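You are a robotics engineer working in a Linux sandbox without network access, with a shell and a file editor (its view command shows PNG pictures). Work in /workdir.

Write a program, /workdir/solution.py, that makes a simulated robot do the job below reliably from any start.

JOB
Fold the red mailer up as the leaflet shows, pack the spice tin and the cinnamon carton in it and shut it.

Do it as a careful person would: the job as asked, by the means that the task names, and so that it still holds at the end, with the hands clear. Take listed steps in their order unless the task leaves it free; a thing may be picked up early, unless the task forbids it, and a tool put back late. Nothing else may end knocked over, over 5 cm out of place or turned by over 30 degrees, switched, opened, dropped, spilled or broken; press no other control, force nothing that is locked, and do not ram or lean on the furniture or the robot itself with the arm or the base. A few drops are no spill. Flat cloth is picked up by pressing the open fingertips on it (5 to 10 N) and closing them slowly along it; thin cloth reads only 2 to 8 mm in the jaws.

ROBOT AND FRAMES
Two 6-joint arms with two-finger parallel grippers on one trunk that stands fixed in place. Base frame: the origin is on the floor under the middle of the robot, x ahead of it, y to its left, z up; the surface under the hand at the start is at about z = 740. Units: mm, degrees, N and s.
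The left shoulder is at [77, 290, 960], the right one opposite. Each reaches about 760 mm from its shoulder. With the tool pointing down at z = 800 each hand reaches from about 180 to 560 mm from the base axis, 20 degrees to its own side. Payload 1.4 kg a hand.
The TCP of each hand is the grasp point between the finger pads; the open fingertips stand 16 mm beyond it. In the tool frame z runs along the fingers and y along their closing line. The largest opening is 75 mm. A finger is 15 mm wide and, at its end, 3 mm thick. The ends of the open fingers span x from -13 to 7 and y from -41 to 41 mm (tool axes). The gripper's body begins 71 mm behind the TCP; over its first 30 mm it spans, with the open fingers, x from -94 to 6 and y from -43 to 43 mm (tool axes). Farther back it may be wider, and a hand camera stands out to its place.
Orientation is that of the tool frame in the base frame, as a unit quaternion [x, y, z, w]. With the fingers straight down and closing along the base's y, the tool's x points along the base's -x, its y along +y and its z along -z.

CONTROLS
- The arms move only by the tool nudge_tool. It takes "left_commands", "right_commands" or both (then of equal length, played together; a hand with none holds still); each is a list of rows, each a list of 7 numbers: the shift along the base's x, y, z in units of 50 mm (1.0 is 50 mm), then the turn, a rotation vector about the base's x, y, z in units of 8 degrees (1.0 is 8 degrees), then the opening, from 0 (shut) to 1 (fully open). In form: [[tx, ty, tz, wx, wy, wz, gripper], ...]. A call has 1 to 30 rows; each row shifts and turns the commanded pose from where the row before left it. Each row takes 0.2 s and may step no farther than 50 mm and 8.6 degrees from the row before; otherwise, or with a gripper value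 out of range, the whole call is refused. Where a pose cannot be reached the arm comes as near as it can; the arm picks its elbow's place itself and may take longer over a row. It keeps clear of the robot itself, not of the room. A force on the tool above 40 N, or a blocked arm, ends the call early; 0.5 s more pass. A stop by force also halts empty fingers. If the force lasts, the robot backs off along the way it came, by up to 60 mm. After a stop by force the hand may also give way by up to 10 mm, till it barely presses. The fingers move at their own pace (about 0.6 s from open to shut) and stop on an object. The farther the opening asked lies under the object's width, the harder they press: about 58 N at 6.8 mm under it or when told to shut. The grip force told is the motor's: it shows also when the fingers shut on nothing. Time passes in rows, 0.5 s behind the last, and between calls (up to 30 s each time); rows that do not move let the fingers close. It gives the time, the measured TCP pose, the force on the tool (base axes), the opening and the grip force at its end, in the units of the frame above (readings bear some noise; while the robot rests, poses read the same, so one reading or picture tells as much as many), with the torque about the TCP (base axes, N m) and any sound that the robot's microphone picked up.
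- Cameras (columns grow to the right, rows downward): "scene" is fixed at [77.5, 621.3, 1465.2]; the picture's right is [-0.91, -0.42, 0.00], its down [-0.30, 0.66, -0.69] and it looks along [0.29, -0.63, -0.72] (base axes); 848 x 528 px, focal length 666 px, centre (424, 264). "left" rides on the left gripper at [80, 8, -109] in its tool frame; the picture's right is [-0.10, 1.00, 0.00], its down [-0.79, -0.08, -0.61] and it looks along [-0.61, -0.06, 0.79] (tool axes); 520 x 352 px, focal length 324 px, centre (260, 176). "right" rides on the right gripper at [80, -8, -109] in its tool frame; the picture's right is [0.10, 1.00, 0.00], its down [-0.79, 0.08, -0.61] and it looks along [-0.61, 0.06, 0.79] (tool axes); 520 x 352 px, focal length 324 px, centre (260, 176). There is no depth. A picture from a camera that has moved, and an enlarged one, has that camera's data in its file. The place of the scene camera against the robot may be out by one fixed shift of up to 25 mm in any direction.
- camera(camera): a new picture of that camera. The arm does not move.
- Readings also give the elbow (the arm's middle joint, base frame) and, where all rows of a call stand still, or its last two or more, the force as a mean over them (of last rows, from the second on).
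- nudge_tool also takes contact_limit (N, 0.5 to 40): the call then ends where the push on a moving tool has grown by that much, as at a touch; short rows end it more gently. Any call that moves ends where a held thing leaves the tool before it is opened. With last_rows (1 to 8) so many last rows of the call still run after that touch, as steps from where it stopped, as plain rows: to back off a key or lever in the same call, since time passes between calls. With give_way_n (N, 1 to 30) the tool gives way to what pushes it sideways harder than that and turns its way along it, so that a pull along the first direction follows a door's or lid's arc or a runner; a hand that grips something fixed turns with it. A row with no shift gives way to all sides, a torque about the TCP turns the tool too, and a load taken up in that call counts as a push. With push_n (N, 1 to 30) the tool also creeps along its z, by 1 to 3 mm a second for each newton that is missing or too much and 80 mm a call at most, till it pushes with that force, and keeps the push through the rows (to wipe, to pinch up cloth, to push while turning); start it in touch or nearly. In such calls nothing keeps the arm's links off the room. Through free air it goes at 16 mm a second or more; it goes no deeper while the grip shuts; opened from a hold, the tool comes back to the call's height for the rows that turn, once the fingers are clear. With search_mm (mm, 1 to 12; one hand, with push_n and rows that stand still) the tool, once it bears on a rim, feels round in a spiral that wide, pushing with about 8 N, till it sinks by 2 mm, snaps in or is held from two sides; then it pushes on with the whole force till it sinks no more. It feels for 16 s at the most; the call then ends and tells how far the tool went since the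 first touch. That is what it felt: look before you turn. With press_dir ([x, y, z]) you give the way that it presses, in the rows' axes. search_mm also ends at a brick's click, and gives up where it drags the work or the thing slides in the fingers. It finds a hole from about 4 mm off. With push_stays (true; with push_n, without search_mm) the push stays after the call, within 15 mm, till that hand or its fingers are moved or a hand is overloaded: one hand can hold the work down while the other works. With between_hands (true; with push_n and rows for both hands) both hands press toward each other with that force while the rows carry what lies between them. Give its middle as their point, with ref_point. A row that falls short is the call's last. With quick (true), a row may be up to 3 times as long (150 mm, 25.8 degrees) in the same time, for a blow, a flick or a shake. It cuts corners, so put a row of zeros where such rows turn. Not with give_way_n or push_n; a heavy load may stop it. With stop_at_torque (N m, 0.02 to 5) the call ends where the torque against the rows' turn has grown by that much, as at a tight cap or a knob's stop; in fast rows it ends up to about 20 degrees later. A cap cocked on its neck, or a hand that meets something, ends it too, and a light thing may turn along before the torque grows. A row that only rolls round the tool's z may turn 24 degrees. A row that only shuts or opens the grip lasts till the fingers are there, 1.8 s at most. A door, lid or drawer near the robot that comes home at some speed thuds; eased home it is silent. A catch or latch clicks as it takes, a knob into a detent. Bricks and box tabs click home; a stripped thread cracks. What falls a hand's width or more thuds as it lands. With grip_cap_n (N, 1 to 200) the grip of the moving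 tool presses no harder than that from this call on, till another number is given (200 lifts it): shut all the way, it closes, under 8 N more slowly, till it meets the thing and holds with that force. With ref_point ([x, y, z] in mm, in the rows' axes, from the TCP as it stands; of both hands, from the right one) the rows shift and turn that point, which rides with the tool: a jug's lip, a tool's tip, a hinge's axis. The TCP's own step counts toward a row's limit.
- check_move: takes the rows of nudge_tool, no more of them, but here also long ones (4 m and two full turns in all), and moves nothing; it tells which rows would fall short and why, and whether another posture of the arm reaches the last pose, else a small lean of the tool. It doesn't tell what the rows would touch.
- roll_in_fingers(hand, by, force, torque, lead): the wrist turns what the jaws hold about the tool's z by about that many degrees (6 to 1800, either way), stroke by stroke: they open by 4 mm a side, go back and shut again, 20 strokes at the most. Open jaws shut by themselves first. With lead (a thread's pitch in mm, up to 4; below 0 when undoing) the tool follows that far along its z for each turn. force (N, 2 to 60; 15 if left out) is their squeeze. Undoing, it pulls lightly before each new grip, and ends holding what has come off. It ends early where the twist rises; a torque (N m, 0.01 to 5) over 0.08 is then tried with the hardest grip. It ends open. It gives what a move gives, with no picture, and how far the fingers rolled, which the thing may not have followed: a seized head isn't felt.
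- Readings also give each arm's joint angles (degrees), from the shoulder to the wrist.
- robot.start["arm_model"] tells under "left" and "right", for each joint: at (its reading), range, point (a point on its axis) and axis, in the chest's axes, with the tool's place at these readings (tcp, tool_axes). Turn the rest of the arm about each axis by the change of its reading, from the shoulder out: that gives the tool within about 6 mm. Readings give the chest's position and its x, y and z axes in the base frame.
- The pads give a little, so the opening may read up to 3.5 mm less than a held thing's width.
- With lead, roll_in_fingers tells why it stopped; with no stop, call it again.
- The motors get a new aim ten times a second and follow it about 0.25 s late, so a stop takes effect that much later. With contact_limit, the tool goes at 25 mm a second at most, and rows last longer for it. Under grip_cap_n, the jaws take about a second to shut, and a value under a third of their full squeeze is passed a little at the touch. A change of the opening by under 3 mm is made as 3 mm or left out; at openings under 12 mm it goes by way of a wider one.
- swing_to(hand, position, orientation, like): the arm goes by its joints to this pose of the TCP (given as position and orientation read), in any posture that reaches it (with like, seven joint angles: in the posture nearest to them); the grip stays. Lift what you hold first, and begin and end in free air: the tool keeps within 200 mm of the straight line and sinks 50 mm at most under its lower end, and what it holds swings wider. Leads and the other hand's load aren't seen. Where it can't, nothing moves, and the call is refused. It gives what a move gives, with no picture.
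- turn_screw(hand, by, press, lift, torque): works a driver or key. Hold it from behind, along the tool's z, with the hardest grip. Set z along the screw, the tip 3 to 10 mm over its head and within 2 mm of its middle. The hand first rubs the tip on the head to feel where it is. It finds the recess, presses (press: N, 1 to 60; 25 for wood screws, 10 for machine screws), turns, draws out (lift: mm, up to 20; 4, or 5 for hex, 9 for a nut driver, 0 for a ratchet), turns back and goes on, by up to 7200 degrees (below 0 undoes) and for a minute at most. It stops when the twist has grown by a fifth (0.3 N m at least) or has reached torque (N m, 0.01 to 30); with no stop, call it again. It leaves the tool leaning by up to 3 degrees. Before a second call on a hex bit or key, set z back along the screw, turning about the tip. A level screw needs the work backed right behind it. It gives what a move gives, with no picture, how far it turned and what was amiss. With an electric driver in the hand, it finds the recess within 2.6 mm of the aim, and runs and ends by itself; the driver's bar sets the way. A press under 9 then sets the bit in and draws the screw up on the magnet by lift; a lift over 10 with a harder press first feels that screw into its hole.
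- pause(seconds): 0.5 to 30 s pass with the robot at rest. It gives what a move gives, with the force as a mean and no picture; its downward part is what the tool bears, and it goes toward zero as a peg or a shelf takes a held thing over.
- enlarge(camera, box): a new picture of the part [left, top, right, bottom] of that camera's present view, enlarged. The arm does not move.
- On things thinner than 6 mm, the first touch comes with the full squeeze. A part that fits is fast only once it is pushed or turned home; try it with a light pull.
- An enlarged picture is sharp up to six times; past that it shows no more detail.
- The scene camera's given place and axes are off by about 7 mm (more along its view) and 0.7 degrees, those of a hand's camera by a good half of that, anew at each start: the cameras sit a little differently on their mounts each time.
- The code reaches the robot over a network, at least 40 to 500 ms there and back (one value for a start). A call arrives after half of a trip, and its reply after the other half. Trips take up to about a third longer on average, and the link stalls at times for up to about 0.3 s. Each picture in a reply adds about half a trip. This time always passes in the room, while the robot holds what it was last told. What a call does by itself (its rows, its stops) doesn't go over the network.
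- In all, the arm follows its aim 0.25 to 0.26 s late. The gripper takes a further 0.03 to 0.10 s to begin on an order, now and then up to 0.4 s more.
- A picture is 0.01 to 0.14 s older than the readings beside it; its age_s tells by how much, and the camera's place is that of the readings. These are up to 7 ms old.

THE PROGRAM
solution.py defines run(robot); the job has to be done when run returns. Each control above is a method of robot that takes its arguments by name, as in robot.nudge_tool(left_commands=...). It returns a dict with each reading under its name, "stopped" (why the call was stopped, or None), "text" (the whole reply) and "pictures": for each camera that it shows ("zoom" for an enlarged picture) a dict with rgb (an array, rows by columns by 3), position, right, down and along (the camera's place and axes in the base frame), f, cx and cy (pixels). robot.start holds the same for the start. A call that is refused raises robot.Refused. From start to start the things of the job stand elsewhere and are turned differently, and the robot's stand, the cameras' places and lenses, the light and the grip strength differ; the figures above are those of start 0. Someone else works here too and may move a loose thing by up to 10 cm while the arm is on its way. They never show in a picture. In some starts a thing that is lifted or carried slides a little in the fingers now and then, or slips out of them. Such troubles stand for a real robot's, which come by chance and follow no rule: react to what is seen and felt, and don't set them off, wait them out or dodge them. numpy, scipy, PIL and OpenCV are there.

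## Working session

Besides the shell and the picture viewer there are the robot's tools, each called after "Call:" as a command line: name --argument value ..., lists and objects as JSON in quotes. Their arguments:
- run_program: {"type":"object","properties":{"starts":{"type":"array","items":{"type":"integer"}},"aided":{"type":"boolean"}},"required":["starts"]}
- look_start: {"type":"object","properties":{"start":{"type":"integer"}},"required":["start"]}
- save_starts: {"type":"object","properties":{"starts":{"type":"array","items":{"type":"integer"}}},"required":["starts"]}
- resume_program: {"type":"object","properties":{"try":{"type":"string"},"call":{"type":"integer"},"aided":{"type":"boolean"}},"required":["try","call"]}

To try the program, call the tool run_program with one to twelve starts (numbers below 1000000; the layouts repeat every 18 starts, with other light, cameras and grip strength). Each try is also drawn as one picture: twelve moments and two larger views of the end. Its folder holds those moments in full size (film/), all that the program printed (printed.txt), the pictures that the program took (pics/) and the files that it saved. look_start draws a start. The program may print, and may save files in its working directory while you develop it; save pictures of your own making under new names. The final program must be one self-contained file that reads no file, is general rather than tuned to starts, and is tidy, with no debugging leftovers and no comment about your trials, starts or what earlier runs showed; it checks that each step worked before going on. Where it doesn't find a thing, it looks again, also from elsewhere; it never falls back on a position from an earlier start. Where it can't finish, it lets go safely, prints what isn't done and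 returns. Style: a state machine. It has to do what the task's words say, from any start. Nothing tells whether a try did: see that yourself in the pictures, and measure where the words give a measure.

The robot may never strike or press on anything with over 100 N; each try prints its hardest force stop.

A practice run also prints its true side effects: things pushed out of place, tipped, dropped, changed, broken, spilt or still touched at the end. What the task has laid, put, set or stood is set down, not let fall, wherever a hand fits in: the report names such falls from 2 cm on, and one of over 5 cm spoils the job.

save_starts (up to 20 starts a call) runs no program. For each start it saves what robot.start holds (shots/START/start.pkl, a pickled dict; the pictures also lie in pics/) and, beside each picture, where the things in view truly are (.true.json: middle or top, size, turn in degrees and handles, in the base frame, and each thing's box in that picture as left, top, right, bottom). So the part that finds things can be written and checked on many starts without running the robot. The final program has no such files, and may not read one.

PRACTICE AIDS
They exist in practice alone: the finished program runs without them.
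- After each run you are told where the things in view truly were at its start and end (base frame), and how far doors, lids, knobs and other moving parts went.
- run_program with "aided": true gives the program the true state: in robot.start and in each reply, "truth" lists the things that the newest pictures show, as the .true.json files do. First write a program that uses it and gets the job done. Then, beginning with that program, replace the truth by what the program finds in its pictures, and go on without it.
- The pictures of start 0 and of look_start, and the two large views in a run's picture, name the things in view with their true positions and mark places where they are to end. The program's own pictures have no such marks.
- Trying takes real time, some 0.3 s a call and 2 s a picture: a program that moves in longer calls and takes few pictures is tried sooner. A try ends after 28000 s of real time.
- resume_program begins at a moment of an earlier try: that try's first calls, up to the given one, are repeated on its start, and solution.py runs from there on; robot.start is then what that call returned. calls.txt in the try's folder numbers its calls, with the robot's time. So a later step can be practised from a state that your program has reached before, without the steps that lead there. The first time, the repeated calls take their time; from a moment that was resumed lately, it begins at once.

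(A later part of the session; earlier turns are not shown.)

```bash
cd /workdir; cat src/b_vision.py
```

```text
# ---------------------------------------------------------------- pictures

class View:
    """A picture with the pose of its camera, sorted into red card, bright background and dark robot."""

    def __init__(self, camera, picture):
        self.camera = camera
        self.rgb = np.asarray(picture["rgb"], np.float32)
        self.f, self.centre = picture["f"], vec(picture["cx"], picture["cy"])
        self.told = pose(picture["position"], frame(picture["along"], np.asarray(picture["right"], float)))
        self.pose = self.told
        self.smooth = cv2.GaussianBlur(self.rgb, (0, 0), 0.8)
        red = redness(self.smooth)
        bright = self.smooth[..., 1] > 0.45 * np.percentile(self.smooth[..., 1], 92)
        self.card = (red > 0.25).astype(np.float32) - ((red < 0.18) & bright)

    def pixel(self, points):
        local = (points - self.pose[:3, 3]) @ self.pose[:3, :3]
        return self.centre + self.f * local[..., :2] / np.maximum(local[..., 2:], 20)

    def on_level(self, pixels, z):
        rays = np.column_stack([(pixels - self.centre) / self.f, np.ones(len(pixels))]) @ self.pose[:3, :3].T
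        return self.pose[:3, 3] + rays * (z - self.pose[2, 3]) / np.minimum(rays[:, 2:], -1e-3)

    def pixel_rates(self, points, normals):
        """How fast each point's pixel moves along its normal under a twist of the point (shift, turn)."""
        local = (points - self.pose[:3, 3]) @ self.pose[:3, :3]
        depth = local[:, 2:]
        rate = self.f / depth * np.column_stack([normals, -(normals * local[:, :2] / depth).sum(1)])
        rate = rate @ self.pose[:3, :3].T
        return np.hstack([rate, np.cross(points, rate)])

    def silhouette(self, slabs, scale=1):
        mask = np.zeros((self.rgb.shape[0] * scale, self.rgb.shape[1] * scale), np.uint8)
        for solid in slabs:
            corners = np.clip(self.pixel(solid) * scale - 0.5, -9000, 9000)
            cv2.fillConvexPoly(mask, cv2.convexHull(np.round(corners.reshape(-1, 2) * 16).astype(np.int32)), 1, shift=4)
        return mask

    def covers(self, slabs, points):
        """Which points the slabs would hide or back, also beyond the picture's border."""
        wide = copy.copy(self)
        wide.f = self.f / 3
        return sample(wide.silhouette(slabs), wide.pixel(points[None]))[0] > 0


def redness(rgb):
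    return (rgb[..., 0] - rgb[..., 1]) / (rgb[..., 0] + rgb[..., 1] + 10)


def sample(image, pixels):
    pixels = (pixels - 0.5).astype(np.float32)
    return cv2.remap(image, pixels[..., 0], pixels[..., 1], cv2.INTER_LINEAR)


def folded_slabs(box, angles):
    return [apply(box @ T, SLABS[name]) for name, T in panel_poses(angles).items()]


def rim_samples(spacing=5.0):
    """Points along the panels' rims, in pairs on both faces, with the rim's direction and the panel's number."""
    rows = []
    for number, (_, _, _, outline) in enumerate(PANELS.values()):
        for a, b in zip(outline, np.roll(outline, -1, 0)):
            count = int(np.linalg.norm(b - a) / spacing)
            rows += [(*(a + (b - a) * (i + 0.5) / count), z, *unit(b - a), 0, number)
                     for i in range(count) for z in (0, CARD)]
    rows = np.array(rows)
    return rows[:, :3], rows[:, 3:6], rows[:, 6].astype(int)


def carried_by(name):
    return {name} | carried_by(PANELS[name][0]) if name else set()


RIM, RIM_DIRECTION, RIM_PANEL = rim_samples()
RIM_SENSE = np.sign([cv2.contourArea(np.float32(panel[3]), True) for panel in PANELS.values()])
RIM_TURNS_WITH = np.array([[crease in carried_by(name) for crease in CREASES] for name in PANELS])[RIM_PANEL]


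def outline_points(view, box, angles):
    """The rim points that lie on the mailer's silhouette: their numbers, places, pixels and outward normals."""
    poses = (box @ np.array([*map(panel_poses(angles).get, PANELS)]))[RIM_PANEL]
    points = np.einsum("nij,nj->ni", poses[:, :3, :3], RIM) + poses[:, :3, 3]
    pixels = view.pixel(points)
    along = view.pixel(points + np.einsum("nij,nj->ni", poses[:, :3, :3], RIM_DIRECTION)) - pixels
    normals = along[:, ::-1] * (1, -1) / (np.linalg.norm(along, axis=1)[:, None] + 1e-9)
    probes = pixels[:, None] + normals[:, None] * vec(-4, -2.5, -0.9, 0.9, 2.5, 4)[:, None]
    covered = sample(view.silhouette(folded_slabs(box, angles), 2), 2 * probes) > 0
    outward = covered[:, 1:3].all(1) & ~covered[:, 3:].any(1)
    inward = covered[:, 3:5].all(1) & ~covered[:, :3].any(1)
    normals[inward] *= -1
    outermost = ((pixels - pixels[np.arange(len(pixels)) ^ 1]) * normals).sum(1) >= 0
    in_picture = ((pixels > 5) & (pixels < vec(*view.rgb.shape[1::-1]) - 5)).all(1)
    numbers = np.flatnonzero((outward | inward) & outermost & in_picture)
    return numbers, points[numbers], pixels[numbers], normals[numbers]


def card_edges(view, pixels, normals, reach):
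    """How far along each normal, within its reach, red card gives way to the background; NaN where it doesn't."""
    steps = np.arange(-np.ceil(reach.max()) - 3, np.ceil(reach.max()) + 3.1, 0.5)
    colours = sample(view.rgb, pixels[:, None] + steps[:, None] * normals[:, None])
    green, red = colours[..., 1], redness(colours)
    valid = (red[:, :-12] > 0.22) & (red[:, 12:] < 0.1) & (green[:, 12:] > 1.5 * green[:, :-12] + 15)
    offset = steps[6:-6] / reach[:, None]
    strength = (green[:, 7:-5] - green[:, 5:-7]) * np.exp(-offset ** 2) * (valid & (abs(offset) <= 1))
    rows, window = np.arange(len(pixels))[:, None], strength.argmax(1)[:, None] + np.arange(2, 11)
    weight = np.maximum(green[rows, window + 1] - green[rows, window - 1], 0) ** 2 + 1e-6
    return np.where(strength.max(1) > 2, (weight * steps[window]).sum(1) / weight.sum(1), np.nan)


def fingertip_pixel(view, expected):
    """The apex of the dark fingertip near the expected pixel, or None."""
    corner = np.round(expected - (24, 22)).astype(int)
    patch = cv2.resize(view.rgb[corner[1]:corner[1] + 44, corner[0]:corner[0] + 48, 0], None, fx=4, fy=4)
    dark, light = np.percentile(patch[-24:], 3), np.percentile(patch[:100], 25)
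    count, labels = cv2.connectedComponents((patch < (dark + light) / 2).astype(np.uint8))
    if light < 1.6 * dark + 10 or count < 2:
        return None
    ys, xs = np.nonzero(labels == np.bincount(labels[-1], minlength=count)[1:].argmax() + 1)
    top = ys < ys.min() + 12
    if ys.min() == 0 or not 170 < top.sum() < 380:
        return None
    return corner + (vec(xs[top].mean(), ys[top].mean()) + 0.5) / 4


# ---------------------------------------------------------------- what the robot believes

def turn_twists(points, axes):
    axes = np.radians(axes)
    return np.hstack([np.cross(points, axes), axes])


def frame_twists(T):
    axes = T[:3, :3].T
    return np.vstack([np.hstack([axes, 0 * axes]), turn_twists(T[:3, 3], axes)])


class Belief:
    """One Kalman filter for the joints' offsets, the cameras' mounts, the mailer's pose and its crease angles."""

    JOINTS = {"left": slice(0, 6), "right": slice(6, 12)}
    MOUNT = {"left": slice(12, 18), "right": slice(18, 24), "scene": slice(24, 30)}
    JITTER, BOX, ANGLES = slice(30, 36), slice(36, 42), slice(42, 58)
    APEX = vec(3.4, 39.0, 15.2)

    def __init__(self, told_mounts):
        self.told_mount = told_mounts
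        self.state = np.zeros(58)
        self.cov = np.diag(np.r_[[0.5, 0.8, 1, 1.3, 1.4, 2.2] * 2, [3, 3, 3, 0.3, 0.3, 0.3] * 2,
                                 [13, 13, 13, 0.6, 0.6, 0.6], [0.1] * 28] ** 2)

    def reset(self, where, values, spread):
        where = np.atleast_1d(np.arange(len(self.state))[where])
        self.state[where] = values
        self.cov[where], self.cov[:, where] = 0, 0
        self.cov[where, where] = np.square(spread)

    @property
    def place(self):
        """The mailer's x, y and heading."""
        return self.state[self.BOX][[0, 1, 5]]

    @property
    def box(self):
        x, y, z, roll, pitch, heading = self.state[self.BOX]
        return pose((x, y, TABLE + z), rot(Z, heading) @ rot((roll, pitch, 0), 1.0))

    @property
    def angles(self):
        return dict(zip(CREASES, self.state[self.ANGLES]))

    def expect_place(self, place, shift, turn, tilt=0.1):
        self.reset(self.BOX, (*place[:2], 0, 0, 0, place[2]), (shift, shift, 0.1 + tilt, tilt, tilt, turn))

    def expect_angle(self, name, angle, spread):
        self.reset(self.ANGLES.start + CREASES.index(name), angle, spread)

    def true_tool(self, hand, read):
        """Where the tool truly is when the motors read this pose."""
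        _, points, axes, _ = arm_posture(hand, read)
        weight = (axes * np.cross(apply(read, (-40, 0, -110)) - points, -Z)).sum(1)
        sag = vec(0, 0.0009, 0.0018, 0.009, 0, 0) * weight + vec(0, 0, 0, 0, 0.35, 0.3) * np.tanh(weight / 11)
        for point, axis, offset in reversed(list(zip(points, axes, self.state[self.JOINTS[hand]] + sag))):
            read = about(point, axis, offset) @ read
        return read

    def reading_for(self, hand, wanted):
        read = wanted
        for _ in range(2):
            read = wanted @ inv(self.true_tool(hand, read)) @ read
        return read

    def aim_view(self, view):
        """Sets the view's camera pose, and gives the twist of the picture's content for each part of the state."""
        twists = np.zeros((len(self.state), 6))
        view.pose = view.told
        if view.camera in HANDS:
            read = view.told @ inv(self.told_mount[view.camera])
            view.pose = self.true_tool(view.camera, read) @ self.told_mount[view.camera]
            twists[self.JOINTS[view.camera]] = -turn_twists(*arm_posture(view.camera, read)[1:3])
        view.pose = view.pose @ twist(self.state[self.MOUNT[view.camera]]) @ twist(self.state[self.JITTER])
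        twists[self.MOUNT[view.camera]] = twists[self.JITTER] = -frame_twists(view.pose)
        return twists

    def sight_fingertips(self, view):
        """The open fingertips show how a hand's camera sits on its mount."""
        mount = self.MOUNT[view.camera]
        for side in (1, -1):
            tip = np.tile(self.APEX * (1, side, 1), (2, 1))
            view.pose = self.told_mount[view.camera] @ twist(self.state[mount])
            expected = view.pixel(tip[0])
            seen = fingertip_pixel(view, expected)
            if seen is None:
                continue
            rates = np.zeros((2, len(self.state)))
            rates[:, mount] = -view.pixel_rates(tip, np.eye(2)) @ frame_twists(view.pose).T
            spread = rates @ self.cov @ rates.T + 0.6 ** 2 * np.eye(2)
            if (seen - expected) @ np.linalg.solve(spread, seen - expected) < 16:
                gain = self.cov @ rates.T @ np.linalg.inv(spread)
                self.state = self.state + gain @ (seen - expected)
                self.cov = self.cov - gain @ rates @ self.cov

    def fit(self, view, guess=None):
        """Fits the mailer's silhouette to the picture. Gives the share of its edges found, and their number."""
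        jitter = 0.1 if view.camera == "scene" else 1.0
        self.reset(self.JITTER, 0, jitter * vec(0.9, 0.9, 0.9, 0.2, 0.2, 0.2))
        prior, prior_weight, cov = self.state.copy(), np.linalg.inv(self.cov), self.cov
        if guess is not None:
            self.state[self.BOX][[0, 1, 5]] = guess
        for limit in (30, 24, 18, 11, 7, 4, 3, 3):
            twists, box, poses = self.aim_view(view), self.box, panel_poses(self.angles)
            twists[self.BOX] = frame_twists(box)
            twists[self.BOX][:3, :3] = np.eye(3)
            creases = [(box @ poses[name], name) for name in CREASES]
            twists[self.ANGLES] = turn_twists([apply(T, PANELS[name][1]) for T, name in creases],
                                              [T[:3, :3] @ CREASE_AXIS[name] for T, name in creases])
            numbers, points, pixels, normals = outline_points(view, box, self.angles)
            if len(numbers) < 12:
                self.state = prior
                return 0.0, 0
            rates = view.pixel_rates(points, normals) @ twists.T
            rates[:, self.ANGLES] *= RIM_TURNS_WITH[numbers]
            reach = np.clip(3 * np.sqrt(((rates @ self.cov) * rates).sum(1)), 3, limit)
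            miss = card_edges(view, pixels, normals, reach)
            found = ~np.isnan(miss)
            rates, miss, scale = rates[found], miss[found], reach[found] / 4
            step = np.zeros(len(prior))
            for _ in range(4):
                weight = 0.4 / (scale ** 2 + (miss - rates @ step) ** 2)
                cov = np.linalg.inv(prior_weight + rates.T @ (rates * weight[:, None]))
                step = cov @ (rates.T @ (weight * miss) - prior_weight @ (self.state - prior))
            self.state = self.state + step
        self.cov = cov
        self.aim_view(view)
        in_sight = (sample(view.card, pixels[:, None] + normals[:, None] * vec(-4, 4)[:, None]) != 0).all(1)
        close = int((abs(miss) < 1.5).sum())
        return close / max(in_sight.sum(), close, 1), close

    def agreement(self, views, angles):
        """Red pixels less background pixels that the mailer would cover if it were folded by these angles."""
        return sum(float((view.card * view.silhouette(folded_slabs(self.box, angles))).sum()) for view in views)

    def scan_angle(self, views, name, candidates):
        """Takes the crease's angle that explains the pictures best."""
        scores = np.array([self.agreement(views, {**self.angles, name: angle}) for angle in candidates])
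        near_best = np.asarray(candidates)[scores > scores.max() - 40]
        self.expect_angle(name, near_best[abs(near_best - self.angles[name]).argmin()], 3 + np.ptp(near_best) / 3)

    def search_place(self, views, middle, shift, turn):
        """The place, within this shift and turn of the middle, where the mailer as folded explains the pictures best."""
        poses = np.array([*map(panel_poses(self.angles).get, PANELS)])[RIM_PANEL[::10]]
        outward = np.cross(RIM_DIRECTION[::10], Z) * RIM_SENSE[RIM_PANEL[::10], None]
        inner, outer = (np.einsum("nij,nj->ni", poses[:, :3, :3], RIM[::10] + margin * outward) + poses[:, :3, 3]
                        for margin in (-7, 9))
        maps = [cv2.GaussianBlur(view.card, (0, 0), 1.5) for view in views]
        for view in views:
            self.aim_view(view)
        for step, step_turn in ((14, 6), (4, 2)):
            offsets = np.arange(-shift, shift + 1, step)
            spots = np.array([(middle[0] + a, middle[1] + b, TABLE) for a in offsets for b in offsets])
            best = (-np.inf, middle)
            for heading in middle[2] + np.arange(-turn, turn + 1, step_turn):
                box, score = pose((*middle[:2], TABLE), rot(Z, heading)), 0
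                for view, image in zip(views, maps):
                    free = ~view.covers(folded_slabs(box, self.angles), apply(box, outer))
                    for points, sign in ((inner, 1), (outer[free], -1)):
                        seen = sign * sample(image, view.pixel(spots[:, None] + points @ box[:3, :3].T))
                        score = score + np.minimum(seen, 0.3 * seen).sum(1)
                best = max(best, (score.max(), (*spots[score.argmax(), :2], heading)))
            middle, shift, turn = best[1], 16, 6
        return vec(*middle)
```

```bash
cd /workdir; sed -n 215,262p src/e_job.py; cat dev/harness.py dev/build.py dev/tr.sh dev/mk2.sh dev/cl.py
```

```text
        rig, hand, holder = self.rig, self.worker, OTHER[self.worker]
        first = self.belief.angles["back"] - 18

        def behind(angle, v=65, radius=None, swings=None, lean=50):
            swing = np.interp(angle, (first, 135), swings or (first_swing, last_swing))
            radius = radius or np.interp(angle, (30, 70, 100, 135), (110, 125, 125, 90))
            return tip_at((HALF_DEPTH + radius * cos(angle), v, radius * sin(angle)), flat_hand(lean, swing))

        first_swing = self.easiest(hand, (0, 15, 30, 45), lambda s: [behind(first, v, None, (s, s)) for v in (65, 175)])
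        last_swing = self.easiest(hand, (0, -15, -30, -45), lambda s: [behind(150, 65, None, (s, s))])
        stand = self.easiest(holder, [standing(-8, 188, rot(Z, s) @ edge_hand(38)) for s in (0, 10, -10, 20, -20, 30, -30)],
                             lambda T: [T, raised(T, 70)])
        rig.run(self.go(hand, tip_at((50, 190, 140), flat_hand(30, first_swing)), behind(first, 175), grip=SHUT),
                self.press(holder, stand, 22, grip=OPEN))
        path = self.go(hand, *[behind(a) for a in np.linspace(first, 135, 7)], step=30)
        if newtons:
            path.to(self.at(hand, behind(133, 72, 50, lean=56)), step=10, push=down(5)).stay(0.4)
            path.to(self.at(hand, behind(146, 72, 53, lean=56)), push=self.towards(hand, newtons * vec(-0.15, 0, -1)))
        self.braced(path)
        rig.wait(6 if newtons else 1)
        if newtons:
            self.braced(self.go(hand, behind(140, 72, 53, lean=56), push=down(6))
                        .to(*[self.at(hand, behind(a, 78, 50, lean=62)) for a in (115, 92, 66)], self.at(hand, behind(62, 185, 56, lean=62)), step=20))
        else:
            self.braced(self.go(hand, *[behind(a) for a in (120, 105, 85, 64)], behind(64, 180)))
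        rig.run(self.rise(holder, 60), self.go(hand, tip_at((60, 210, 130), flat_hand(40, first_swing))))
        self.look_over(shift=12, back=(85 if newtons else 70, 0, 100), lid=(5, -8, 32), **{hand + " wing": (25, 0, 60)},
                       **{side + " back ear": (-8, -40, 8) for side in HANDS if newtons})

    def stand_back(self):
        self.bend_back(0)
        return "centre"

    def crease_back(self):
        """The side walls only roll over the back ears if the back wall stands all but upright by itself."""
        self.bend_back(21)
        return "lean_back"

    def wing_hold(self, hand, **angles):
        """The pose that pinches a wing of the lid, folded as it is now but for the angles given."""
        angles = {**self.belief.angles, "wing": min(self.belief.angles[hand + " wing"], 20), **angles}
        wing = panel_poses({**angles, "left wing": angles["wing"]})["left wing"]
        return wing @ tip_at((188, 108, CARD / 2), rot(Y, 90) @ edge_hand(50))

    def take_wing(self, hand, beside):
        hold = self.wing_hold(hand)
        self.rig.run(self.go(hand, pose((-50, 30, 0)) @ hold @ pose(-60 * Z), hold @ pose(-60 * Z), grip=OPEN), beside)
        self.rig.run(self.go(hand, hold, step=25).stay(1.0, grip=SHUT))
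import pickle,base64,zlib,traceback
np.set_printoptions(precision=1,suppress=True,linewidth=200)
class Dev:
    """wraps the robot: counts calls, keeps truth, writes trace"""
    def __init__(s,robot):
        s.robot=robot;s.start=robot.start;s.Refused=robot.Refused;s.n=0;s.truth={};s.t=open('trace.txt','w');s.snaps={};s.job=None;s.note(robot.start);s.pics=[]
    def note(s,r):
        for t in r.get('truth',[]): s.truth[t['name'].replace('red mailer ','')]=t
    def angles(s):
        if 'red mailer' not in s.truth: return ''
        ab=lambda n:''.join(w[0] for w in n.split()).upper() if ' ' in n else n
        m=s.truth['red mailer']
        return f"[{m['centre'][0]:.0f} {m['centre'][1]:.0f} {m['centre'][2]:.0f} {m['yaw']+90:.0f} t{m['tilt']}] "+s.changed()
    def changed(s):
        ab=lambda n:''.join(w[0] for w in n.split()).upper() if ' ' in n else n
        out=[];old=s.__dict__.setdefault('shown',{})
        for n,t in sorted(s.truth.items()):
            if 'now' in t and abs(t['now']-old.get(n,0))>1.4: out.append(f"{ab(n)}={t['now']:.0f}");old[n]=t['now']
            if n in('spice tin','cinnamon carton'):
                c=np.r_[t['centre'],t['yaw'],t['tilt']]
                if abs(c-old.get(n,0)).max()>1.5:
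                    m=s.truth['red mailer'];q=(c[:3]-(*m['centre'][:2],740))@rot(Z,m['yaw']+90);old[n]=c
                    out.append(f"{n.split()[1]}{c.astype(int)}"+(f"in{q.round().astype(int)}" if abs(q[:2]).max()<120 else ''))
        return ' '.join(out)
    def log(s,t):
        p=s.__dict__.pop('pending',None)
        if p:
            g=s.job.rig;Bi=inv(g.belief.box)
            for h in HANDS: p=p.replace('{LAG'+h+'}','lag%s'%np.round(g.lag(h)@Bi[:3,:3].T).astype(int))
            s.t.write(p+'\n')
        if t and '{LAG' in t: s.pending=t
        elif t: s.t.write(t+'\n')
        s.t.flush()
    def __getattr__(s,name):
        def f(**kw):
            s.log('');r=getattr(s.robot,name)(**kw);s.n+=1;s.note(r);g=s.job.rig;old=g.reading;g.reading={**old,**r};t=f"{s.n:3d} {r.get('time_s',0):5.1f} {caller() if name=='nudge_tool' else name} "
            Bi=inv(g.belief.box)
            for h in HANDS:
                if h+'_commands' in kw: t+=f"{h[0]}:{np.round(apply(Bi@g.tool(h),TIP)).astype(int)} {'{LAG'+h+'}'} F{np.round(r[h+'_wrist_force']@Bi[:3,:3].T).astype(int)} w{r[h+'_gripper_width']:.0f} "
            if 'camera' in kw: t+=kw['camera']+' '
            for k,v in r.items():
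                if (v is not None) and not(k.startswith(('left_','right_','chest','left joints','right joints')) or k in('time_s','text','pictures','truth','arm_model','taken')): t+=f"<{k}:{str(v)[:75]}> "
            for w in('click','thud','crack','sound','hear'):
                if w in r.get('text','') and w not in t: i=r['text'].index(w);t+=f"<TEXT {r['text'][max(0,i-30):i+40]!r}> "
            s.log(t+(s.angles() if 'camera' not in kw else ''));g.reading=old
            return r
        return f
    def snap(s,state):
        j=s.job;g=j.rig
        d=dict(job={k:v for k,v in j.__dict__.items() if k not in('rig','step')},belief=g.belief.__dict__,aim=g.aim,row=g.row,sense=g.sense,clicks=g.clicks,reading={k:v for k,v in g.reading.items() if k not in('pictures','truth','text')},truth=s.truth,n=s.n,state=state)
        s.snaps[s.n]=pickle.dumps(d);pickle.dump(s.snaps,open('snaps.pkl','wb'));s.log(f'--- {state} @{s.n}')
import sys
def caller():
    f=sys._getframe(2)
    while f.f_code.co_name in('call','send','run','braced','try_run'): f=f.f_back
    return f.f_code.co_name
_fit=Belief.fit
def fit_dbg(self,view,guess=None):
    DEV.log('')
    r=_fit(self,view,guess);im=np.ascontiguousarray(view.rgb[...,::-1].astype(np.uint8))
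    for sl in folded_slabs(self.box,self.angles): cv2.polylines(im,[np.round((np.clip(view.pixel(sl[1]),-2000,2000)-.5)*8).astype(np.int32)],1,(0,255,255),1,cv2.LINE_AA,3)
    cv2.imwrite(f'fit_{DEV.n:03d}_{view.camera}.jpg',im)
    DEV.log(f"    fit {r[0]:.2f}/{r[1]} {self.place} "+' '.join(f"{''.join(w[0] for w in n.split())}={a:.0f}" for n,a in self.angles.items() if abs(a)>1.5))
    if r[0]<.3 and ABORT: raise Snag('bad fit')
    return r
ABORT=True
Belief.fit=fit_dbg
def shot(cam='scene',P=(0,0,40),half=170):
    g=DEV.job.rig
    if cam!='scene': return DEV.camera(camera=cam)
    v=View.__new__(View);v.__dict__.update(DEV.job.scene_view);P=apply(g.belief.box,P);u=v.pixel(P);w=half*v.f/((P-v.pose[:3,3])@v.pose[:3,2])
    DEV.enlarge(camera='scene',box=[int(x) for x in(max(0,u[0]-w*1.6),max(0,u[1]-w),min(848,u[0]+w*1.6),min(528,u[1]+w))])
def run(robot):
    global DEV
    DEV=Dev(robot);state='survey'
    if RESUME:
        d=pickle.loads(zlib.decompress(base64.b64decode(RESUME)));job=Job.__new__(Job);job.__dict__.update(d['job'])
        g=job.rig=Rig.__new__(Rig);g.robot=DEV;g.reading=d['reading'];g.aim,g.row,g.sense=d['aim'],d['row'],d['sense'];g.clicks=d.get('clicks',0);g.belief=Belief.__new__(Belief);g.belief.__dict__.update(d['belief'])
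        DEV.truth=d['truth'];DEV.n=d['n'];state=BEGIN or d['state']
    else:
        job=Job(DEV);v=job.rig.view('scene');v.rgb=v.smooth=v.card=None;job.scene_view=v.__dict__
    DEV.job=job
    step=job.step
    def traced(state):
        if state in STOP: return None
        DEV.job.__dict__.pop('step',None);DEV.snap(state);job.step=traced
        return step(state)
    job.step=traced
    try: job.work(state)
    except Exception: DEV.log(traceback.format_exc());print(traceback.format_exc().strip().splitlines()[-1][:160], "in", [f.name for f in traceback.extract_tb(sys.exc_info()[2])][3:])
    job.__dict__.pop('step',None);DEV.snap('end')
"""build.py [extra.py ...] [--resume RUN CALL] [--begin STATE] [--stop a,b] [--final]"""
import sys,glob,pickle,base64,zlib
a=sys.argv[1:]
def opt(n,k):
    if n not in a: return None
    i=a.index(n);v=a[i+1:i+1+k];del a[i:i+1+k];return v
res,beg,stop,final=opt('--resume',2),opt('--begin',1),opt('--stop',1),opt('--final',0)
src=''.join(open(f).read() for f in sorted(glob.glob('src/*.py')))
if final is None:
    R=None
    if res:
        run=sorted(glob.glob('runs/%s*'%res[0]))[-1];R=base64.b64encode(zlib.compress(pickle.load(open(run+'/snaps.pkl','rb'))[int(res[1])])).decode();print(run)
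    src+='\nRESUME=%r\nBEGIN=%r\nSTOP=%r\n'%(R,beg and beg[0],stop[0].split(',') if stop else [])+open('dev/harness.py').read()+''.join('\n'+open('dev/'+f).read() for f in a)
compile(src,'solution.py','exec');open('solution.py','w').write(src)
#!/bin/bash
# tr.sh [run-prefix] [sed range] [width]
cd /workdir; [ "$1" = last ] && r=$(ls -d runs/* | tail -1) || r=$(ls -d runs/${1:-}* | tail -1)
grep -v "^  File\|^    [a-z~^]*[.(^~ ].*(\|^ *[~^]*$" $r/trace.txt | sed -n "${2:-1,\$}p" | sed 's/\[ */[/g; s/  */ /g' | cut -c1-${3:-190}
#!/bin/bash
# parallel mock on all (or given) starts
cd /workdir; S=(${@:-$(seq 0 17)}); h=$(( (${#S[@]}+1)/2 ))
OMP_NUM_THREADS=1 MOCKDIR=/tmp/mock python3 dev/mock.py ${S[@]:0:$h} > /tmp/m1.txt 2>&1 &
OMP_NUM_THREADS=1 MOCKDIR=/tmp/mock2 python3 dev/mock.py ${S[@]:$h} > /tmp/m2.txt 2>&1; wait
cat /tmp/m1.txt /tmp/m2.txt | python3 -c "
import sys,re,collections
d=collections.OrderedDict();ok=[]
for l in sys.stdin:
    l=l.rstrip()
    m=re.match(r'start (\d+) (\d+)s',l)
    if m: ok.append(m[1]+':'+m[2]+'s');continue
    m=re.match(r'(\D+?) (\d+:-?\d+@.*)',l)
    if m: d.setdefault(m[1],[]).extend(m[2].split())
    elif not re.match(r'\d+s \d+ calls',l): print(l)
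print(*ok)
for k,v in d.items(): print(k,*sorted(v,key=lambda x:float(x.split(':')[1].split('@')[0]))[:5],'(%d)'%len(v))
"
exec(open('/workdir/dev/w.py').read());exec(open('/workdir/dev/hand.py').read())
import itertools
np.set_printoptions(precision=0,suppress=True,linewidth=200)
def dense(h,w):
    P=[]
    for sg in(1,-1):
        for z in np.r_[np.arange(16,-71,-5.),-54,-71]:
            s=[np.interp(-z,[-f[0] for f in FSEC],[f[i] for f in FSEC]) for i in(1,2,3)]
            P.append(boxpts(np.linspace(s[0],s[1],2+int((s[1]-s[0])/9)),[sg*w/2,sg*(w/2+s[2])],[z]))
    cy=8*SIGN[h];L=np.linspace
    return np.vstack(P+[boxpts(L(-94,6,9),L(-43,43,8),[-71,-86,-101]),cyl([-44,0],30,L(-101,-195,8)),boxpts([70,84,98],[cy-12,cy+12],[-103,-117,-131]),boxpts(L(-20,80,8),[cy-7,cy+7],[-114,-126])])
def poly_dist(q,ol):
    a,b=ol,np.roll(ol,-1,0);d=b-a;r=q[:,None,:]-a;t=np.clip((r*d).sum(2)/(d*d).sum(1),0,1);e=np.linalg.norm(r-t[...,None]*d,axis=2).min(1)
    cr=((a[:,1]>q[:,None,1])!=(b[:,1]>q[:,None,1]))&(q[:,None,0]<a[:,0]+(q[:,None,1]-a[:,1])*d[:,0]/(d[:,1]+1e-12))
    return np.where(cr.sum(1)%2==1,0,e)
def panel_clear(p,angles,names):
    Ps=panel_poses(angles);out=[]
    for nm in names:
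        q=apply(inv(Ps[nm]),p);out.append(np.hypot(poly_dist(q[:,:2],PANELS[nm][3]),q[:,2]-1.4).min()-1.4)
    return min(out)
BOX=lambda x=395,y=0,hd=0:pose((x,y,740),rot(Z,hd))
def pts(T,w=0,skip=0,h='left'):
    p=dense('left',w);p=apply(T,p[p[:,2]<=16-skip])
    a=apply(inv(BOX()),np.vstack(arm_parts('left',BOX()@T)));p=np.vstack([p,a])
    return p if h=='left' else p*(1,-1,1)
def rm(T,xs=(385,415)): return min(room('left',BOX(x)@T) for x in xs)
def hands(p,q): return cKDTree(p).query(q)[0].min()
LIDS=('lid','tuck','left wing','right wing')
```

```bash
cd /workdir; ls runs | tail -20; ls runs/054_start0 runs/054_start0/pics | head -80; cat dev/mont.py; cat dev/mock.py
```

```text
037_start0
038_start0
039_start0
040_start0
041_start0
042_start0
043_start0
044_start0
044_start2
044_start5
045_start5
046_start0
047_start0
048_start0
049_start0
050_start0
051_start0
052_start0
053_start0
054_start0
runs/054_start0:
calls.txt
film
film.png
fit_146_left.jpg
fit_146_right.jpg
fit_158_left.jpg
fit_158_right.jpg
fit_170_left.jpg
fit_170_right.jpg
fit_181_left.jpg
fit_181_right.jpg
pics
printed.txt
snaps.pkl
solution.py
trace.txt

runs/054_start0/pics:
170_right.json
170_right.png
185_left.json
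185_left.png
186_right.json
186_right.png
199_left.json
199_left.png
200_right.json
200_right.png
212_left.json
212_left.png
213_right.json
213_right.png
224_left.json
224_left.png
225_right.json
225_right.png
233_right.json
233_right.png
import sys,glob,cv2,numpy as np,os
def mont(files,cols=3,w=630,out='pics/m.png',gain=1.0,labels=None):
    ims=[]
    for i,f in enumerate(files):
        im=cv2.imread(f) if isinstance(f,str) else f
        h=int(w*528/848)
        s=min(w/im.shape[1],h/im.shape[0]);im=cv2.resize(im,None,fx=s,fy=s,interpolation=cv2.INTER_AREA if s<1 else cv2.INTER_CUBIC)
        im=np.clip(im*gain,0,255).astype(np.uint8)
        c=np.zeros((h,w,3),np.uint8);c[:im.shape[0],:im.shape[1]]=im[:h,:w]
        t=labels[i] if labels else (os.path.basename(f)[:-4] if isinstance(f,str) else str(i))
        cv2.putText(c,t,(4,16),0,0.5,(0,0,0),3);cv2.putText(c,t,(4,16),0,0.5,(0,255,255),1)
        ims.append(c)
    while len(ims)%cols: ims.append(ims[0]*0)
    cv2.imwrite(out,np.vstack([np.hstack(ims[i:i+cols]) for i in range(0,len(ims),cols)]))
if __name__=='__main__':
    run=sorted(glob.glob('runs/%s*'%sys.argv[1]))[-1] if sys.argv[1]!='last' else sorted(glob.glob('runs/*'))[-1]
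    pat=sys.argv[2] if len(sys.argv)>2 else '*'
    fs=[f for f in sorted(glob.glob(f'{run}/pics/*{pat}*.png')) if not os.path.basename(f).startswith('000')]
    sl=sys.argv[3] if len(sys.argv)>3 else ':'
    fs=eval(f'fs[{sl}]') if ':' in sl else [fs[int(i)] for i in sl.split(',')]
    cols=int(sys.argv[4]) if len(sys.argv)>4 else 3
    w=int(sys.argv[5]) if len(sys.argv)>5 else 520
    mont(fs,cols,w,gain=float(sys.argv[6]) if len(sys.argv)>6 else 1.0);print(run,len(fs))
"""mock.py start [start ...]: runs solution.py against an ideal kinematic robot and reports tight clearances"""
import sys,os,pickle,json,numpy as np,cv2
sys.dont_write_bytecode=True
G={'__name__':'sol'};exec(compile(open('/workdir/solution.py').read(),'/workdir/solution.py','exec'),G);globals().update({k:v for k,v in G.items() if not k.startswith('__')})
exec(open('/workdir/dev/hand.py').read());G['STIFFNESS']=G['STIFFNESS']*1e6
class Mock:
    class Refused(Exception): pass
    def __init__(s,n):
        s.start=pickle.load(open(f'/workdir/shots/{n}/start.pkl','rb'));s.start.pop('truth',None);s.r={k:v for k,v in s.start.items() if k!='pictures'}
        tr={t['name']:t for c in('scene','left','right') for t in json.load(open(f'/workdir/shots/{n}/pics/000_{c}.true.json'))['things']}
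        m=tr['red mailer'];s.B0=pose((*m['centre'][:2],740),rot(Z,m['yaw']+90));s.items={k:[pose(tr[k]['centre'],rot(Z,tr[k]['yaw'])),tr[k]['size']] for k in('spice tin','cinnamon carton')}
        s.T={h:pose(s.r[h+'_position'],Rotation.from_quat(s.r[h+'_orientation']).as_matrix()) for h in HANDS};s.w={h:75. for h in HANDS}
        s.M={h:inv(s.T[h])@View(h,s.start['pictures'][h]).told for h in HANDS};s.t=0;s.worst={};s.held={};s.pics=0
    def reply(s,**k):
        r=dict(time_s=s.t,stopped=None,text='',pictures={})
        for h in HANDS: r.update({h+'_position':s.T[h][:3,3].tolist(),h+'_orientation':Rotation.from_matrix(s.T[h][:3,:3]).as_quat().tolist(),h+'_gripper_width':max(s.w[h],s.items[s.held[h][0]][1][1]-1 if h in s.held else 0),h+'_wrist_force':[0,0,0],h+'_finger_force':0})
        return {**r,**k}
    def note(s,what,d):
        f=sys._getframe();names=[]
        while f: 
            if f.f_code.co_filename.endswith('solution.py'): names.append(f.f_code.co_name)
            f=f.f_back
        names=[n for n in names if n not in('f','call','run','send','braced','try_run','step','traced','work')]
        k=('/'.join(names[::-1]),what)
        if d<s.worst.get(k,(1e9,))[0]: s.worst[k]=(d,G['DEV'].n+1)
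    def nudge_tool(s,**kw):
        n=max(len(kw.get(h+'_commands',[])) for h in HANDS);assert 1<=n<=30;g=G['DEV'].job.rig
        for i in range(n):
            for h in HANDS:
                if h+'_commands' in kw:
                    c=np.array(kw[h+'_commands'][i]);assert np.linalg.norm(c[:3])<=1 and np.linalg.norm(c[3:6])*8<=8.6 and 0<=c[6]<=1
                    s.T[h]=pose(s.T[h][:3,3]+50*c[:3],rot(c[3:6],8)@s.T[h][:3,:3]);s.w[h]=75*c[6]
                    if s.w[h]>60: s.held.pop(h,None)
                    elif h not in s.held and s.w[h]<40:
                        for k,(T,sz) in s.items.items():
                            if np.linalg.norm(T[:3,3]-s.T[h][:3,3])<30: s.held[h]=(k,inv(s.T[h])@T)
                    if h in s.held: s.items[s.held[h][0]][0]=s.T[h]@s.held[h][1]
            P={h:hand_points(h,s.T[h],s.w[h]) for h in HANDS}
            for h in HANDS:
                if h+'_commands' not in kw: continue
                p,far=P[h];s.note(h+' reach',arm_posture(h,s.T[h])[0]*4)
                s.note(h+' table',p[far,2].min()-740)
                s.note(h+' plate',box_dist(p,vec(20,0,855),vec(130,445,22)).min())
                s.note(h+' leaflet',np.where(abs(p[:,1])<330,(np.vstack(np.concatenate(folded_slabs(s.B0,{}),1))[:,0].max()+15+np.minimum(p[:,2]-740,300)*.55-p[:,0])*.87,999).min())
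                if g.belief.place.any() and g.belief.angles['back']>60:
                    Ps=panel_poses(g.belief.angles);d=1e9
                    for nm in('lid','tuck','left wing','right wing'):
                        q=apply(inv(g.belief.box@Ps[nm]),p);ol=PANELS[nm][3];q=q[(abs(q[:,2])<25)&(q[:,:2]>ol.min(0)-20).all(1)&(q[:,:2]<ol.max(0)+20).all(1)]
                        if len(q):
                            e=np.array([-cv2.pointPolygonTest(np.float32(ol),(float(a),float(b)),True) for a,b in q[:,:2]]);d=min(d,np.hypot(np.maximum(e,0),q[:,2]-1.4).min())
                    s.note(h+' lid',d)
                for k,(T,sz) in s.items.items():
                    if h not in s.held: s.note(h+' '+k,box_dist(apply(inv(T),p[far]),0,np.array(sz)/2).min())
            s.note('hands',cKDTree(P['left'][0]).query(P['right'][0])[0].min())
        s.t+=.2*n+.7;return s.reply()
    def pause(s,seconds): s.t+=seconds+.2;return s.reply()
    def enlarge(s,camera,box): return s.reply()
    def camera(s,camera):
        s.t+=.4;s.pics+=1;p=dict(s.start['pictures'][camera]);b=G['DEV'].job.belief
        if camera!='scene':
            C=s.T[camera]@s.M[camera];p.update(position=C[:3,3],right=C[:3,0],down=C[:3,1],along=C[:3,2])
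        v=View(camera,p);b.aim_view(v);im=np.zeros_like(p['rgb']);im[:]=(140,175,145)
        for k,(T,sz) in s.items.items():
            for f,col in((1,(205,160,40) if 'tin' in k else(25,80,45)),(.75,(225,220,205))):
                im[v.silhouette([apply(T,[(a*sz[0]/2*f,c*sz[1]/2*f,z) for a in(-1,1) for c in(-1,1) for z in((-10,10) if f==1 else(10,))])])>0]=col
        im[v.silhouette(folded_slabs(b.box if b.place.any() else s.B0,b.angles))>0]=(150,45,42)
        p['rgb']=cv2.GaussianBlur(im,(0,0),.7);return s.reply(pictures={camera:p})
D=os.environ.get('MOCKDIR','/tmp/mock');os.makedirs(D,exist_ok=True);os.chdir(D);allw={}
for n in sys.argv[1:]:
    m=Mock(n);print('start',n,end=' ');G['run'](m);print(f'{m.t:.0f}s {G["DEV"].n} calls {m.pics} pics')
    for k,(d,c) in m.worst.items():
        if d<(25 if k[1]=='hands' else 12): allw.setdefault(k,[]).append(f'{n}:{d:.0f}@{c}')
for k,v in allw.items(): print(*k,' '.join(v[:9]))
```

```bash
cd /workdir; sed -n 262,292p src/e_job.py; dev/tr.sh 054 '1,200' 200
```

```text
        self.rig.run(self.go(hand, hold, step=25).stay(1.0, grip=SHUT))
        return hold

    def leave_wing(self, hand, hold):
        outside = hold @ pose(-60 * Z)
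        self.rig.run(self.rig.path(hand).stay(0.4, grip=OPEN).to(self.at(hand, outside), self.at(hand, pose((-60, 30, 0)) @ outside)))

    def lean_back(self):
        """Straightens the raised wing and eases the lid back, both out of the way of the work on the walls."""
        rig, hand, holder = self.rig, self.worker, OTHER[self.worker]
        self.take_wing(hand, self.press(holder, standing(-20, 188, edge_hand(38)), 14, grip=OPEN))
        straight = self.wing_hold(hand, back=95, wing=-10)
        leant = tip_at((122, 108, 118), edge_hand(55, 8))
        rig.run(self.go(hand, straight, step=15).stay(0.6).stay(0.6, grip=OPEN).to(self.at(hand, leant), step=20).stay(0.4)
                .to(self.at(hand, pose(-30 * X) @ leant), step=20))
        self.leave_wing(hand, pose(-30 * X) @ leant)
        rig.run(self.rise(holder, 60))
        self.look_over(back=(72, 56, 100), **{hand + " wing": (0, -24, 40)})
        return "raise_front"

    def centre(self):
        """Carries the mailer by a wing to where both hands can work on it."""
        rig, hand, belief = self.rig, self.worker, self.belief
        hold = self.take_wing(hand, self.go(OTHER[hand], tip_at((-50, 200, 170), self.unturned(OTHER[hand]) @ edge_hand(10))))
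        start = self.at(hand, raised(hold, 18))
        belief.expect_place(self.bench, 20, 8)
        rig.run(rig.path(hand).to(start, step=10).to(self.at(hand, raised(hold, 18)), step=15, turn=3).stay(0.4),
                rig.path(OTHER[hand]).stay(0.2).to(self.at(OTHER[hand], tip_at((-50, 200, 170), edge_hand(10))), step=15, turn=3))
        rig.run(self.go(hand, hold, step=6).stay(0.4))
        self.leave_wing(hand, hold)
        self.look_over(shift=20, back=(belief.angles["back"], 60, 92), lid=(belief.angles["lid"], -8, 32), **{hand + " wing": (20, 0, 60)})
--- fold_tuck @131
132 346.2 fold_tuck l:[57 149 182] lag[2 0 3] F[4 1 -1] w50 r:[94 -154 225] lag[0 -1 2] F[-5 1 -2] w0 [390 12 741 1 t0] BW=89 carton[460 -387 750 -71 0] FW=89 LBE=90 LFE=90 LIW=97 LLW=3 LOW=90 LWT=83 
133 349.7 fold_tuck l:[56 58 135] lag[3 0 -3] F[-1 1 3] w2 [386 6 741 1 t0] 
134 352.3 fold_tuck r:[72 -26 225] lag[-1 1 2] F[7 0 1] w0 [386 6 742 1 t0] 
135 353.7 fold_tuck l:[58 59 135] lag[1 -1 -3] F[-7 2 2] w2 r:[57 -26 222] lag[-3 1 7] F[9 -1 2] w21 [388 6 741 0 t0] lid=3 TF=16
angle 16 r 38 N 4.8
136 354.8 fold_tuck l:[58 59 135] lag[1 -1 -3] F[-8 1 0] w2 r:[57 -25 219] lag[-9 2 1] F[9 -1 6] w30 [389 6 741 0 t0] TF=20
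angle 24 r 37 N 5.5
137 355.8 fold_tuck l:[58 59 135] lag[1 -1 -3] F[-7 1 2] w2 r:[57 -25 218] lag[-12 2 -3] F[-1 -2 4] w34 [389 6 741 0 t0] 
angle 26 r 36 N 7.0
138 356.7 fold_tuck l:[59 59 135] lag[0 -1 -3] F[-7 2 2] w2 r:[56 -25 216] lag[-13 2 -3] F[3 -1 6] w34 [389 6 742 0 t1] TF=22
angle 28 r 36 N 8.5
139 358.2 fold_tuck l:[59 59 135] lag[0 -1 -3] F[-7 1 1] w2 r:[49 -24 209] lag[-5 1 2] F[2 -2 5] w37 [389 6 742 0 t0] TF=40
angle 45 r 36 N 8.1
140 359.4 fold_tuck l:[60 58 135] lag[-1 0 -3] F[-1 2 0] w2 r:[38 -23 186] lag[4 0 13] F[-5 -1 3] w41 [390 5 742 0 t1] TF=81
angle 85 r 40 N 4.9
141 361.1 fold_tuck l:[60 56 135] lag[-1 2 -3] F[2 1 3] w2 r:[43 -24 169] lag[0 0 6] F[2 2 4] w45 [391 4 743 1 t1] TF=105
angle 110 r 39 N 3.4
142 363.7 fold_tuck l:[60 56 135] lag[-1 2 -3] F[1 1 2] w2 r:[57 -116 299] lag[0 1 3] F[-8 1 -4] w45 [392 3 742 2 t0] lid=1 TF=54
143 368.5 fold_tuck l:[11 224 166] lag[-1 1 -1] F[5 1 1] w50 [392 3 741 2 t0] 
144 371.9 look_at_lid l:[9 214 215] lag[1 1 0] F[4 0 0] w0 r:[10 -217 212] lag[0 2 3] F[4 0 1] w0 [392 3 741 2 t0] 
145 0.0 camera left 
146 0.0 camera right 
 fit 1.00/130 [394.3 -3.5 1.6] f=91 b=89 l=3 t=49 lfe=90 lbe=90 lw=3 lo=90 lt=90 li=90 rfe=90 rbe=90 ro=90 rt=90 ri=90
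 fit 1.00/153 [394.6 -3.6 1.6] f=91 b=89 l=3 t=44 lfe=90 lbe=90 lw=3 lo=90 lt=90 li=90 rfe=90 rbe=90 ro=90 rt=90 ri=90
--- right_wing @146
147 378.4 hold_front l:[-57 55 25] lag[-2 3 1] F[1 0 20] w2 [396 3 742 1 t0] lid=-1
148 385.2 fold_wing r:[72 -128 110] lag[1 -1 2] F[1 0 -2] w4 [396 3 742 1 t0] 
149 386.9 fold_wing r:[59 -125 110] lag[-3 -1 2] F[6 -3 -2] w22 [396 2 742 1 t0] RLW=24
150 388.4 fold_wing r:[39 -98 109] lag[4 -3 3] F[2 -2 -1] w48 [395 2 742 1 t0] RLW=84
151 390.0 fold_wing r:[44 -65 112] lag[1 -1 0] F[0 -2 -1] w45 [396 2 742 1 t0] RLW=126 TF=64
152 391.9 fold_wing r:[60 -51 112] lag[-5 3 0] F[-5 0 2] w14 [396 3 741 1 t0] lid=-3 RLW=165 TF=62
153 396.7 pause [396 3 742 1 t0] 
154 401.4 fold_wing r:[11 -226 163] lag[-1 1 2] F[4 -1 -1] w75 [395 1 742 1 t0] RLW=96
155 404.6 release_front l:[-60 57 105] lag[1 1 1] F[1 -2 -1] w40 [395 2 741 0 t0] lid=-1 TF=54
156 408.1 look_at_lid l:[7 213 210] lag[3 2 5] F[-2 0 -1] w0 r:[13 -216 213] lag[-3 1 2] F[7 0 3] w0 [395 2 741 0 t0] 
157 0.0 camera left 
158 0.0 camera right 
 fit 1.00/142 [397.6 -2.9 0.2] f=91 b=89 t=45 lfe=90 lbe=90 lw=3 lo=90 lt=90 li=90 rfe=90 rbe=90 rw=92 ro=90 rt=90 ri=90
 fit 1.00/181 [397.4 -3.8 0.2] f=91 b=89 t=41 lfe=90 lbe=90 lw=3 lo=90 lt=90 li=90 rfe=90 rbe=90 rw=92 ro=90 rt=90 ri=90
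--- left_wing @158
159 414.6 hold_front r:[-56 -58 22] lag[-3 0 4] F[0 -2 19] w2 [399 3 741 1 t0] lid=-3
160 421.4 fold_wing l:[65 128 111] lag[0 1 1] F[4 1 -2] w4 [399 3 741 1 t0] LLW=16
161 422.5 fold_wing l:[54 125 111] lag[2 2 1] F[0 0 0] w22 [399 4 741 1 t0] LLW=41
162 424.0 fold_wing l:[40 99 111] lag[3 2 1] F[6 3 -3] w48 [400 3 742 0 t0] LLW=34 TF=72
163 426.1 fold_wing l:[58 78 113] lag[-13 -12 -1] F[-1 6 -1] w44 [407 -2 742 -4 t0] LLW=30
164 428.0 fold_wing l:[78 68 113] lag[-23 -19 -1] F[4 11 4] w13 [408 -6 741 -5 t0] LLW=21
165 432.8 pause [407 -5 741 -4 t0] 
166 437.6 fold_wing l:[9 225 166] lag[1 0 -1] F[6 1 1] w75 <the right forearm leant on something, up to 4 N:> [399 2 742 1 t0] LLW=30 lid=0
167 440.9 release_front r:[-56 -58 103] lag[-3 0 3] F[1 1 -2] w40 [400 3 741 1 t0] TF=54
168 444.3 look_at_lid l:[10 215 214] lag[0 0 1] F[6 0 2] w0 r:[11 -216 210] lag[-1 1 5] F[-3 0 -2] w0 [400 3 741 1 t0] 
169 0.0 camera left 
170 0.0 camera right 
 fit 1.00/151 [401.4 -3.7 0.8] f=91 b=89 l=2 t=33 lfe=90 lbe=90 lw=92 lo=90 lt=90 li=90 rfe=90 rbe=90 rw=92 ro=90 rt=90 ri=90
 fit 1.00/158 [402.1 -4.3 0.9] f=90 b=89 l=2 t=31 lfe=90 lbe=90 lw=92 lo=90 lt=90 li=90 rfe=90 rbe=90 rw=92 ro=90 rt=90 ri=90
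--- lower_lid @170
171 447.3 lower_lid l:[27 73 215] lag[3 0 0] F[-3 3 -1] w75 [400 3 741 1 t0] 
172 450.1 lower_lid l:[27 6 116] lag[-3 -5 -4] F[-5 6 7] w75 [408 -10 742 1 t0] lid=3 TF=89
173 451.4 lower_lid l:[32 7 113] lag[-9 -5 -1] F[1 0 11] w75 [408 -10 743 1 t2] TF=92
174 452.8 lower_lid l:[20 8 106] lag[-5 -6 -1] F[1 1 12] w75 [408 -10 741 1 t0] lid=13
175 454.4 lower_lid l:[9 8 95] lag[-1 -6 0] F[-1 1 11] w75 [408 -10 741 1 t0] LIW=91 LLW=28 LWT=88 lid=26 TF=90
176 455.7 lower_lid l:[6 6 85] lag[-3 -4 -1] F[0 1 10] w75 [408 -10 741 1 t0] BW=91 LIW=84 LLW=21 LWT=95 lid=34 TF=93
177 457.1 lower_lid l:[8 3 83] lag[-7 -1 -11] F[0 2 8] w75 [409 -11 741 0 t0] LLW=11 lid=41 TF=90
178 460.1 lower_lid l:[-32 75 189] lag[0 -1 -1] F[1 -1 0] w75 [401 -4 742 2 t0] LLW=22 lid=19 TF=54
179 461.8 look_at_lid l:[10 216 217] lag[0 -1 -2] F[-5 1 -1] w0 r:[12 -216 212] lag[-2 1 3] F[-3 0 -2] w0 [401 -4 742 2 t0] 
180 0.0 camera left 
181 0.0 camera right 
 fit 1.00/186 [401.2 -12.9 1.5] f=91 b=90 l=31 t=40 lfe=90 lbe=90 lw=92 lo=90 lt=90 li=90 rfe=90 rbe=90 rw=92 ro=90 rt=90 ri=90
 fit 1.00/178 [402.5 -10.8 1.7] f=91 b=90 l=30 t=40 lfe=90 lbe=90 lw=92 lo=90 lt=90 li=90 rfe=90 rbe=90 rw=92 ro=90 rt=90 ri=90
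--- shut_lid @181
182 465.7 shut_lid l:[-15 16 185] lag[5 1 -3] F[4 -1 3] w40 [401 -4 742 2 t0] lid=21
183 468.1 shut_lid l:[-17 12 160] lag[9 5 -20] F[0 0 8] w52 [433 -10 741 1 t0] LLW=14 lid=39 TF=72
184 469.9 shut_lid l:[-25 14 119] lag[5 2 3] F[4 -3 1] w44 [466 -8 742 0 t0] LLW=10 lid=42 TF=83
185 471.2 shut_lid l:[-27 15 107] lag[2 2 4] F[3 -3 2] w40 [466 -8 742 0 t0] LLW=8 lid=44
186 472.5 shut_lid l:[-39 23 85] lag[9 -7 13] F[3 -1 0] w40 [466 -8 742 0 t0] LLW=21 lid=19 TF=54
187 473.7 shut_lid l:[-42 24 77] lag[9 -7 13] F[1 1 2] w40 [466 -8 742 0 t0] 
188 0.0 camera right 
189 475.4 shut_lid l:[-53 25 76] lag[11 -8 14] F[-4 3 0] w50 [466 -8 742 0 t0] 
190 476.7 shut_lid l:[-54 26 68] lag[10 -10 17] F[-4 2 0] w50 [466 -8 742 0 t0] 
191 478.9 shut_lid l:[-64 35 47] lag[19 -18 26] F[0 0 2] w50 [466 -8 742 0 t0] 
192 481.2 shut_lid l:[-83 60 16] lag[38 -43 58] F[-3 0 2] w50 [471 -5 742 -2 t0] lid=25 TF=62
193 483.6 shut_lid l:[-45 17 141] lag[0 0 3] F[0 0 -3] w50 [471 -5 742 -2 t0] lid=22 TF=54
194 489.3 pause [471 -5 742 -2 t0] 
195 492.1 shut_lid l:[-63 35 47] lag[18 -19 26] F[1 0 1] w50 [471 -5 742 -2 t0] 
196 522.8 pause [471 -5 742 -2 t0] 
197 527.0 shut_lid l:[-39 16 106] lag[1 1 0] F[-3 0 -2] w50 [471 -5 742 -2 t0] 
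198 537.8 pause [471 -5 742 -2 t0] 
--- end @198
```

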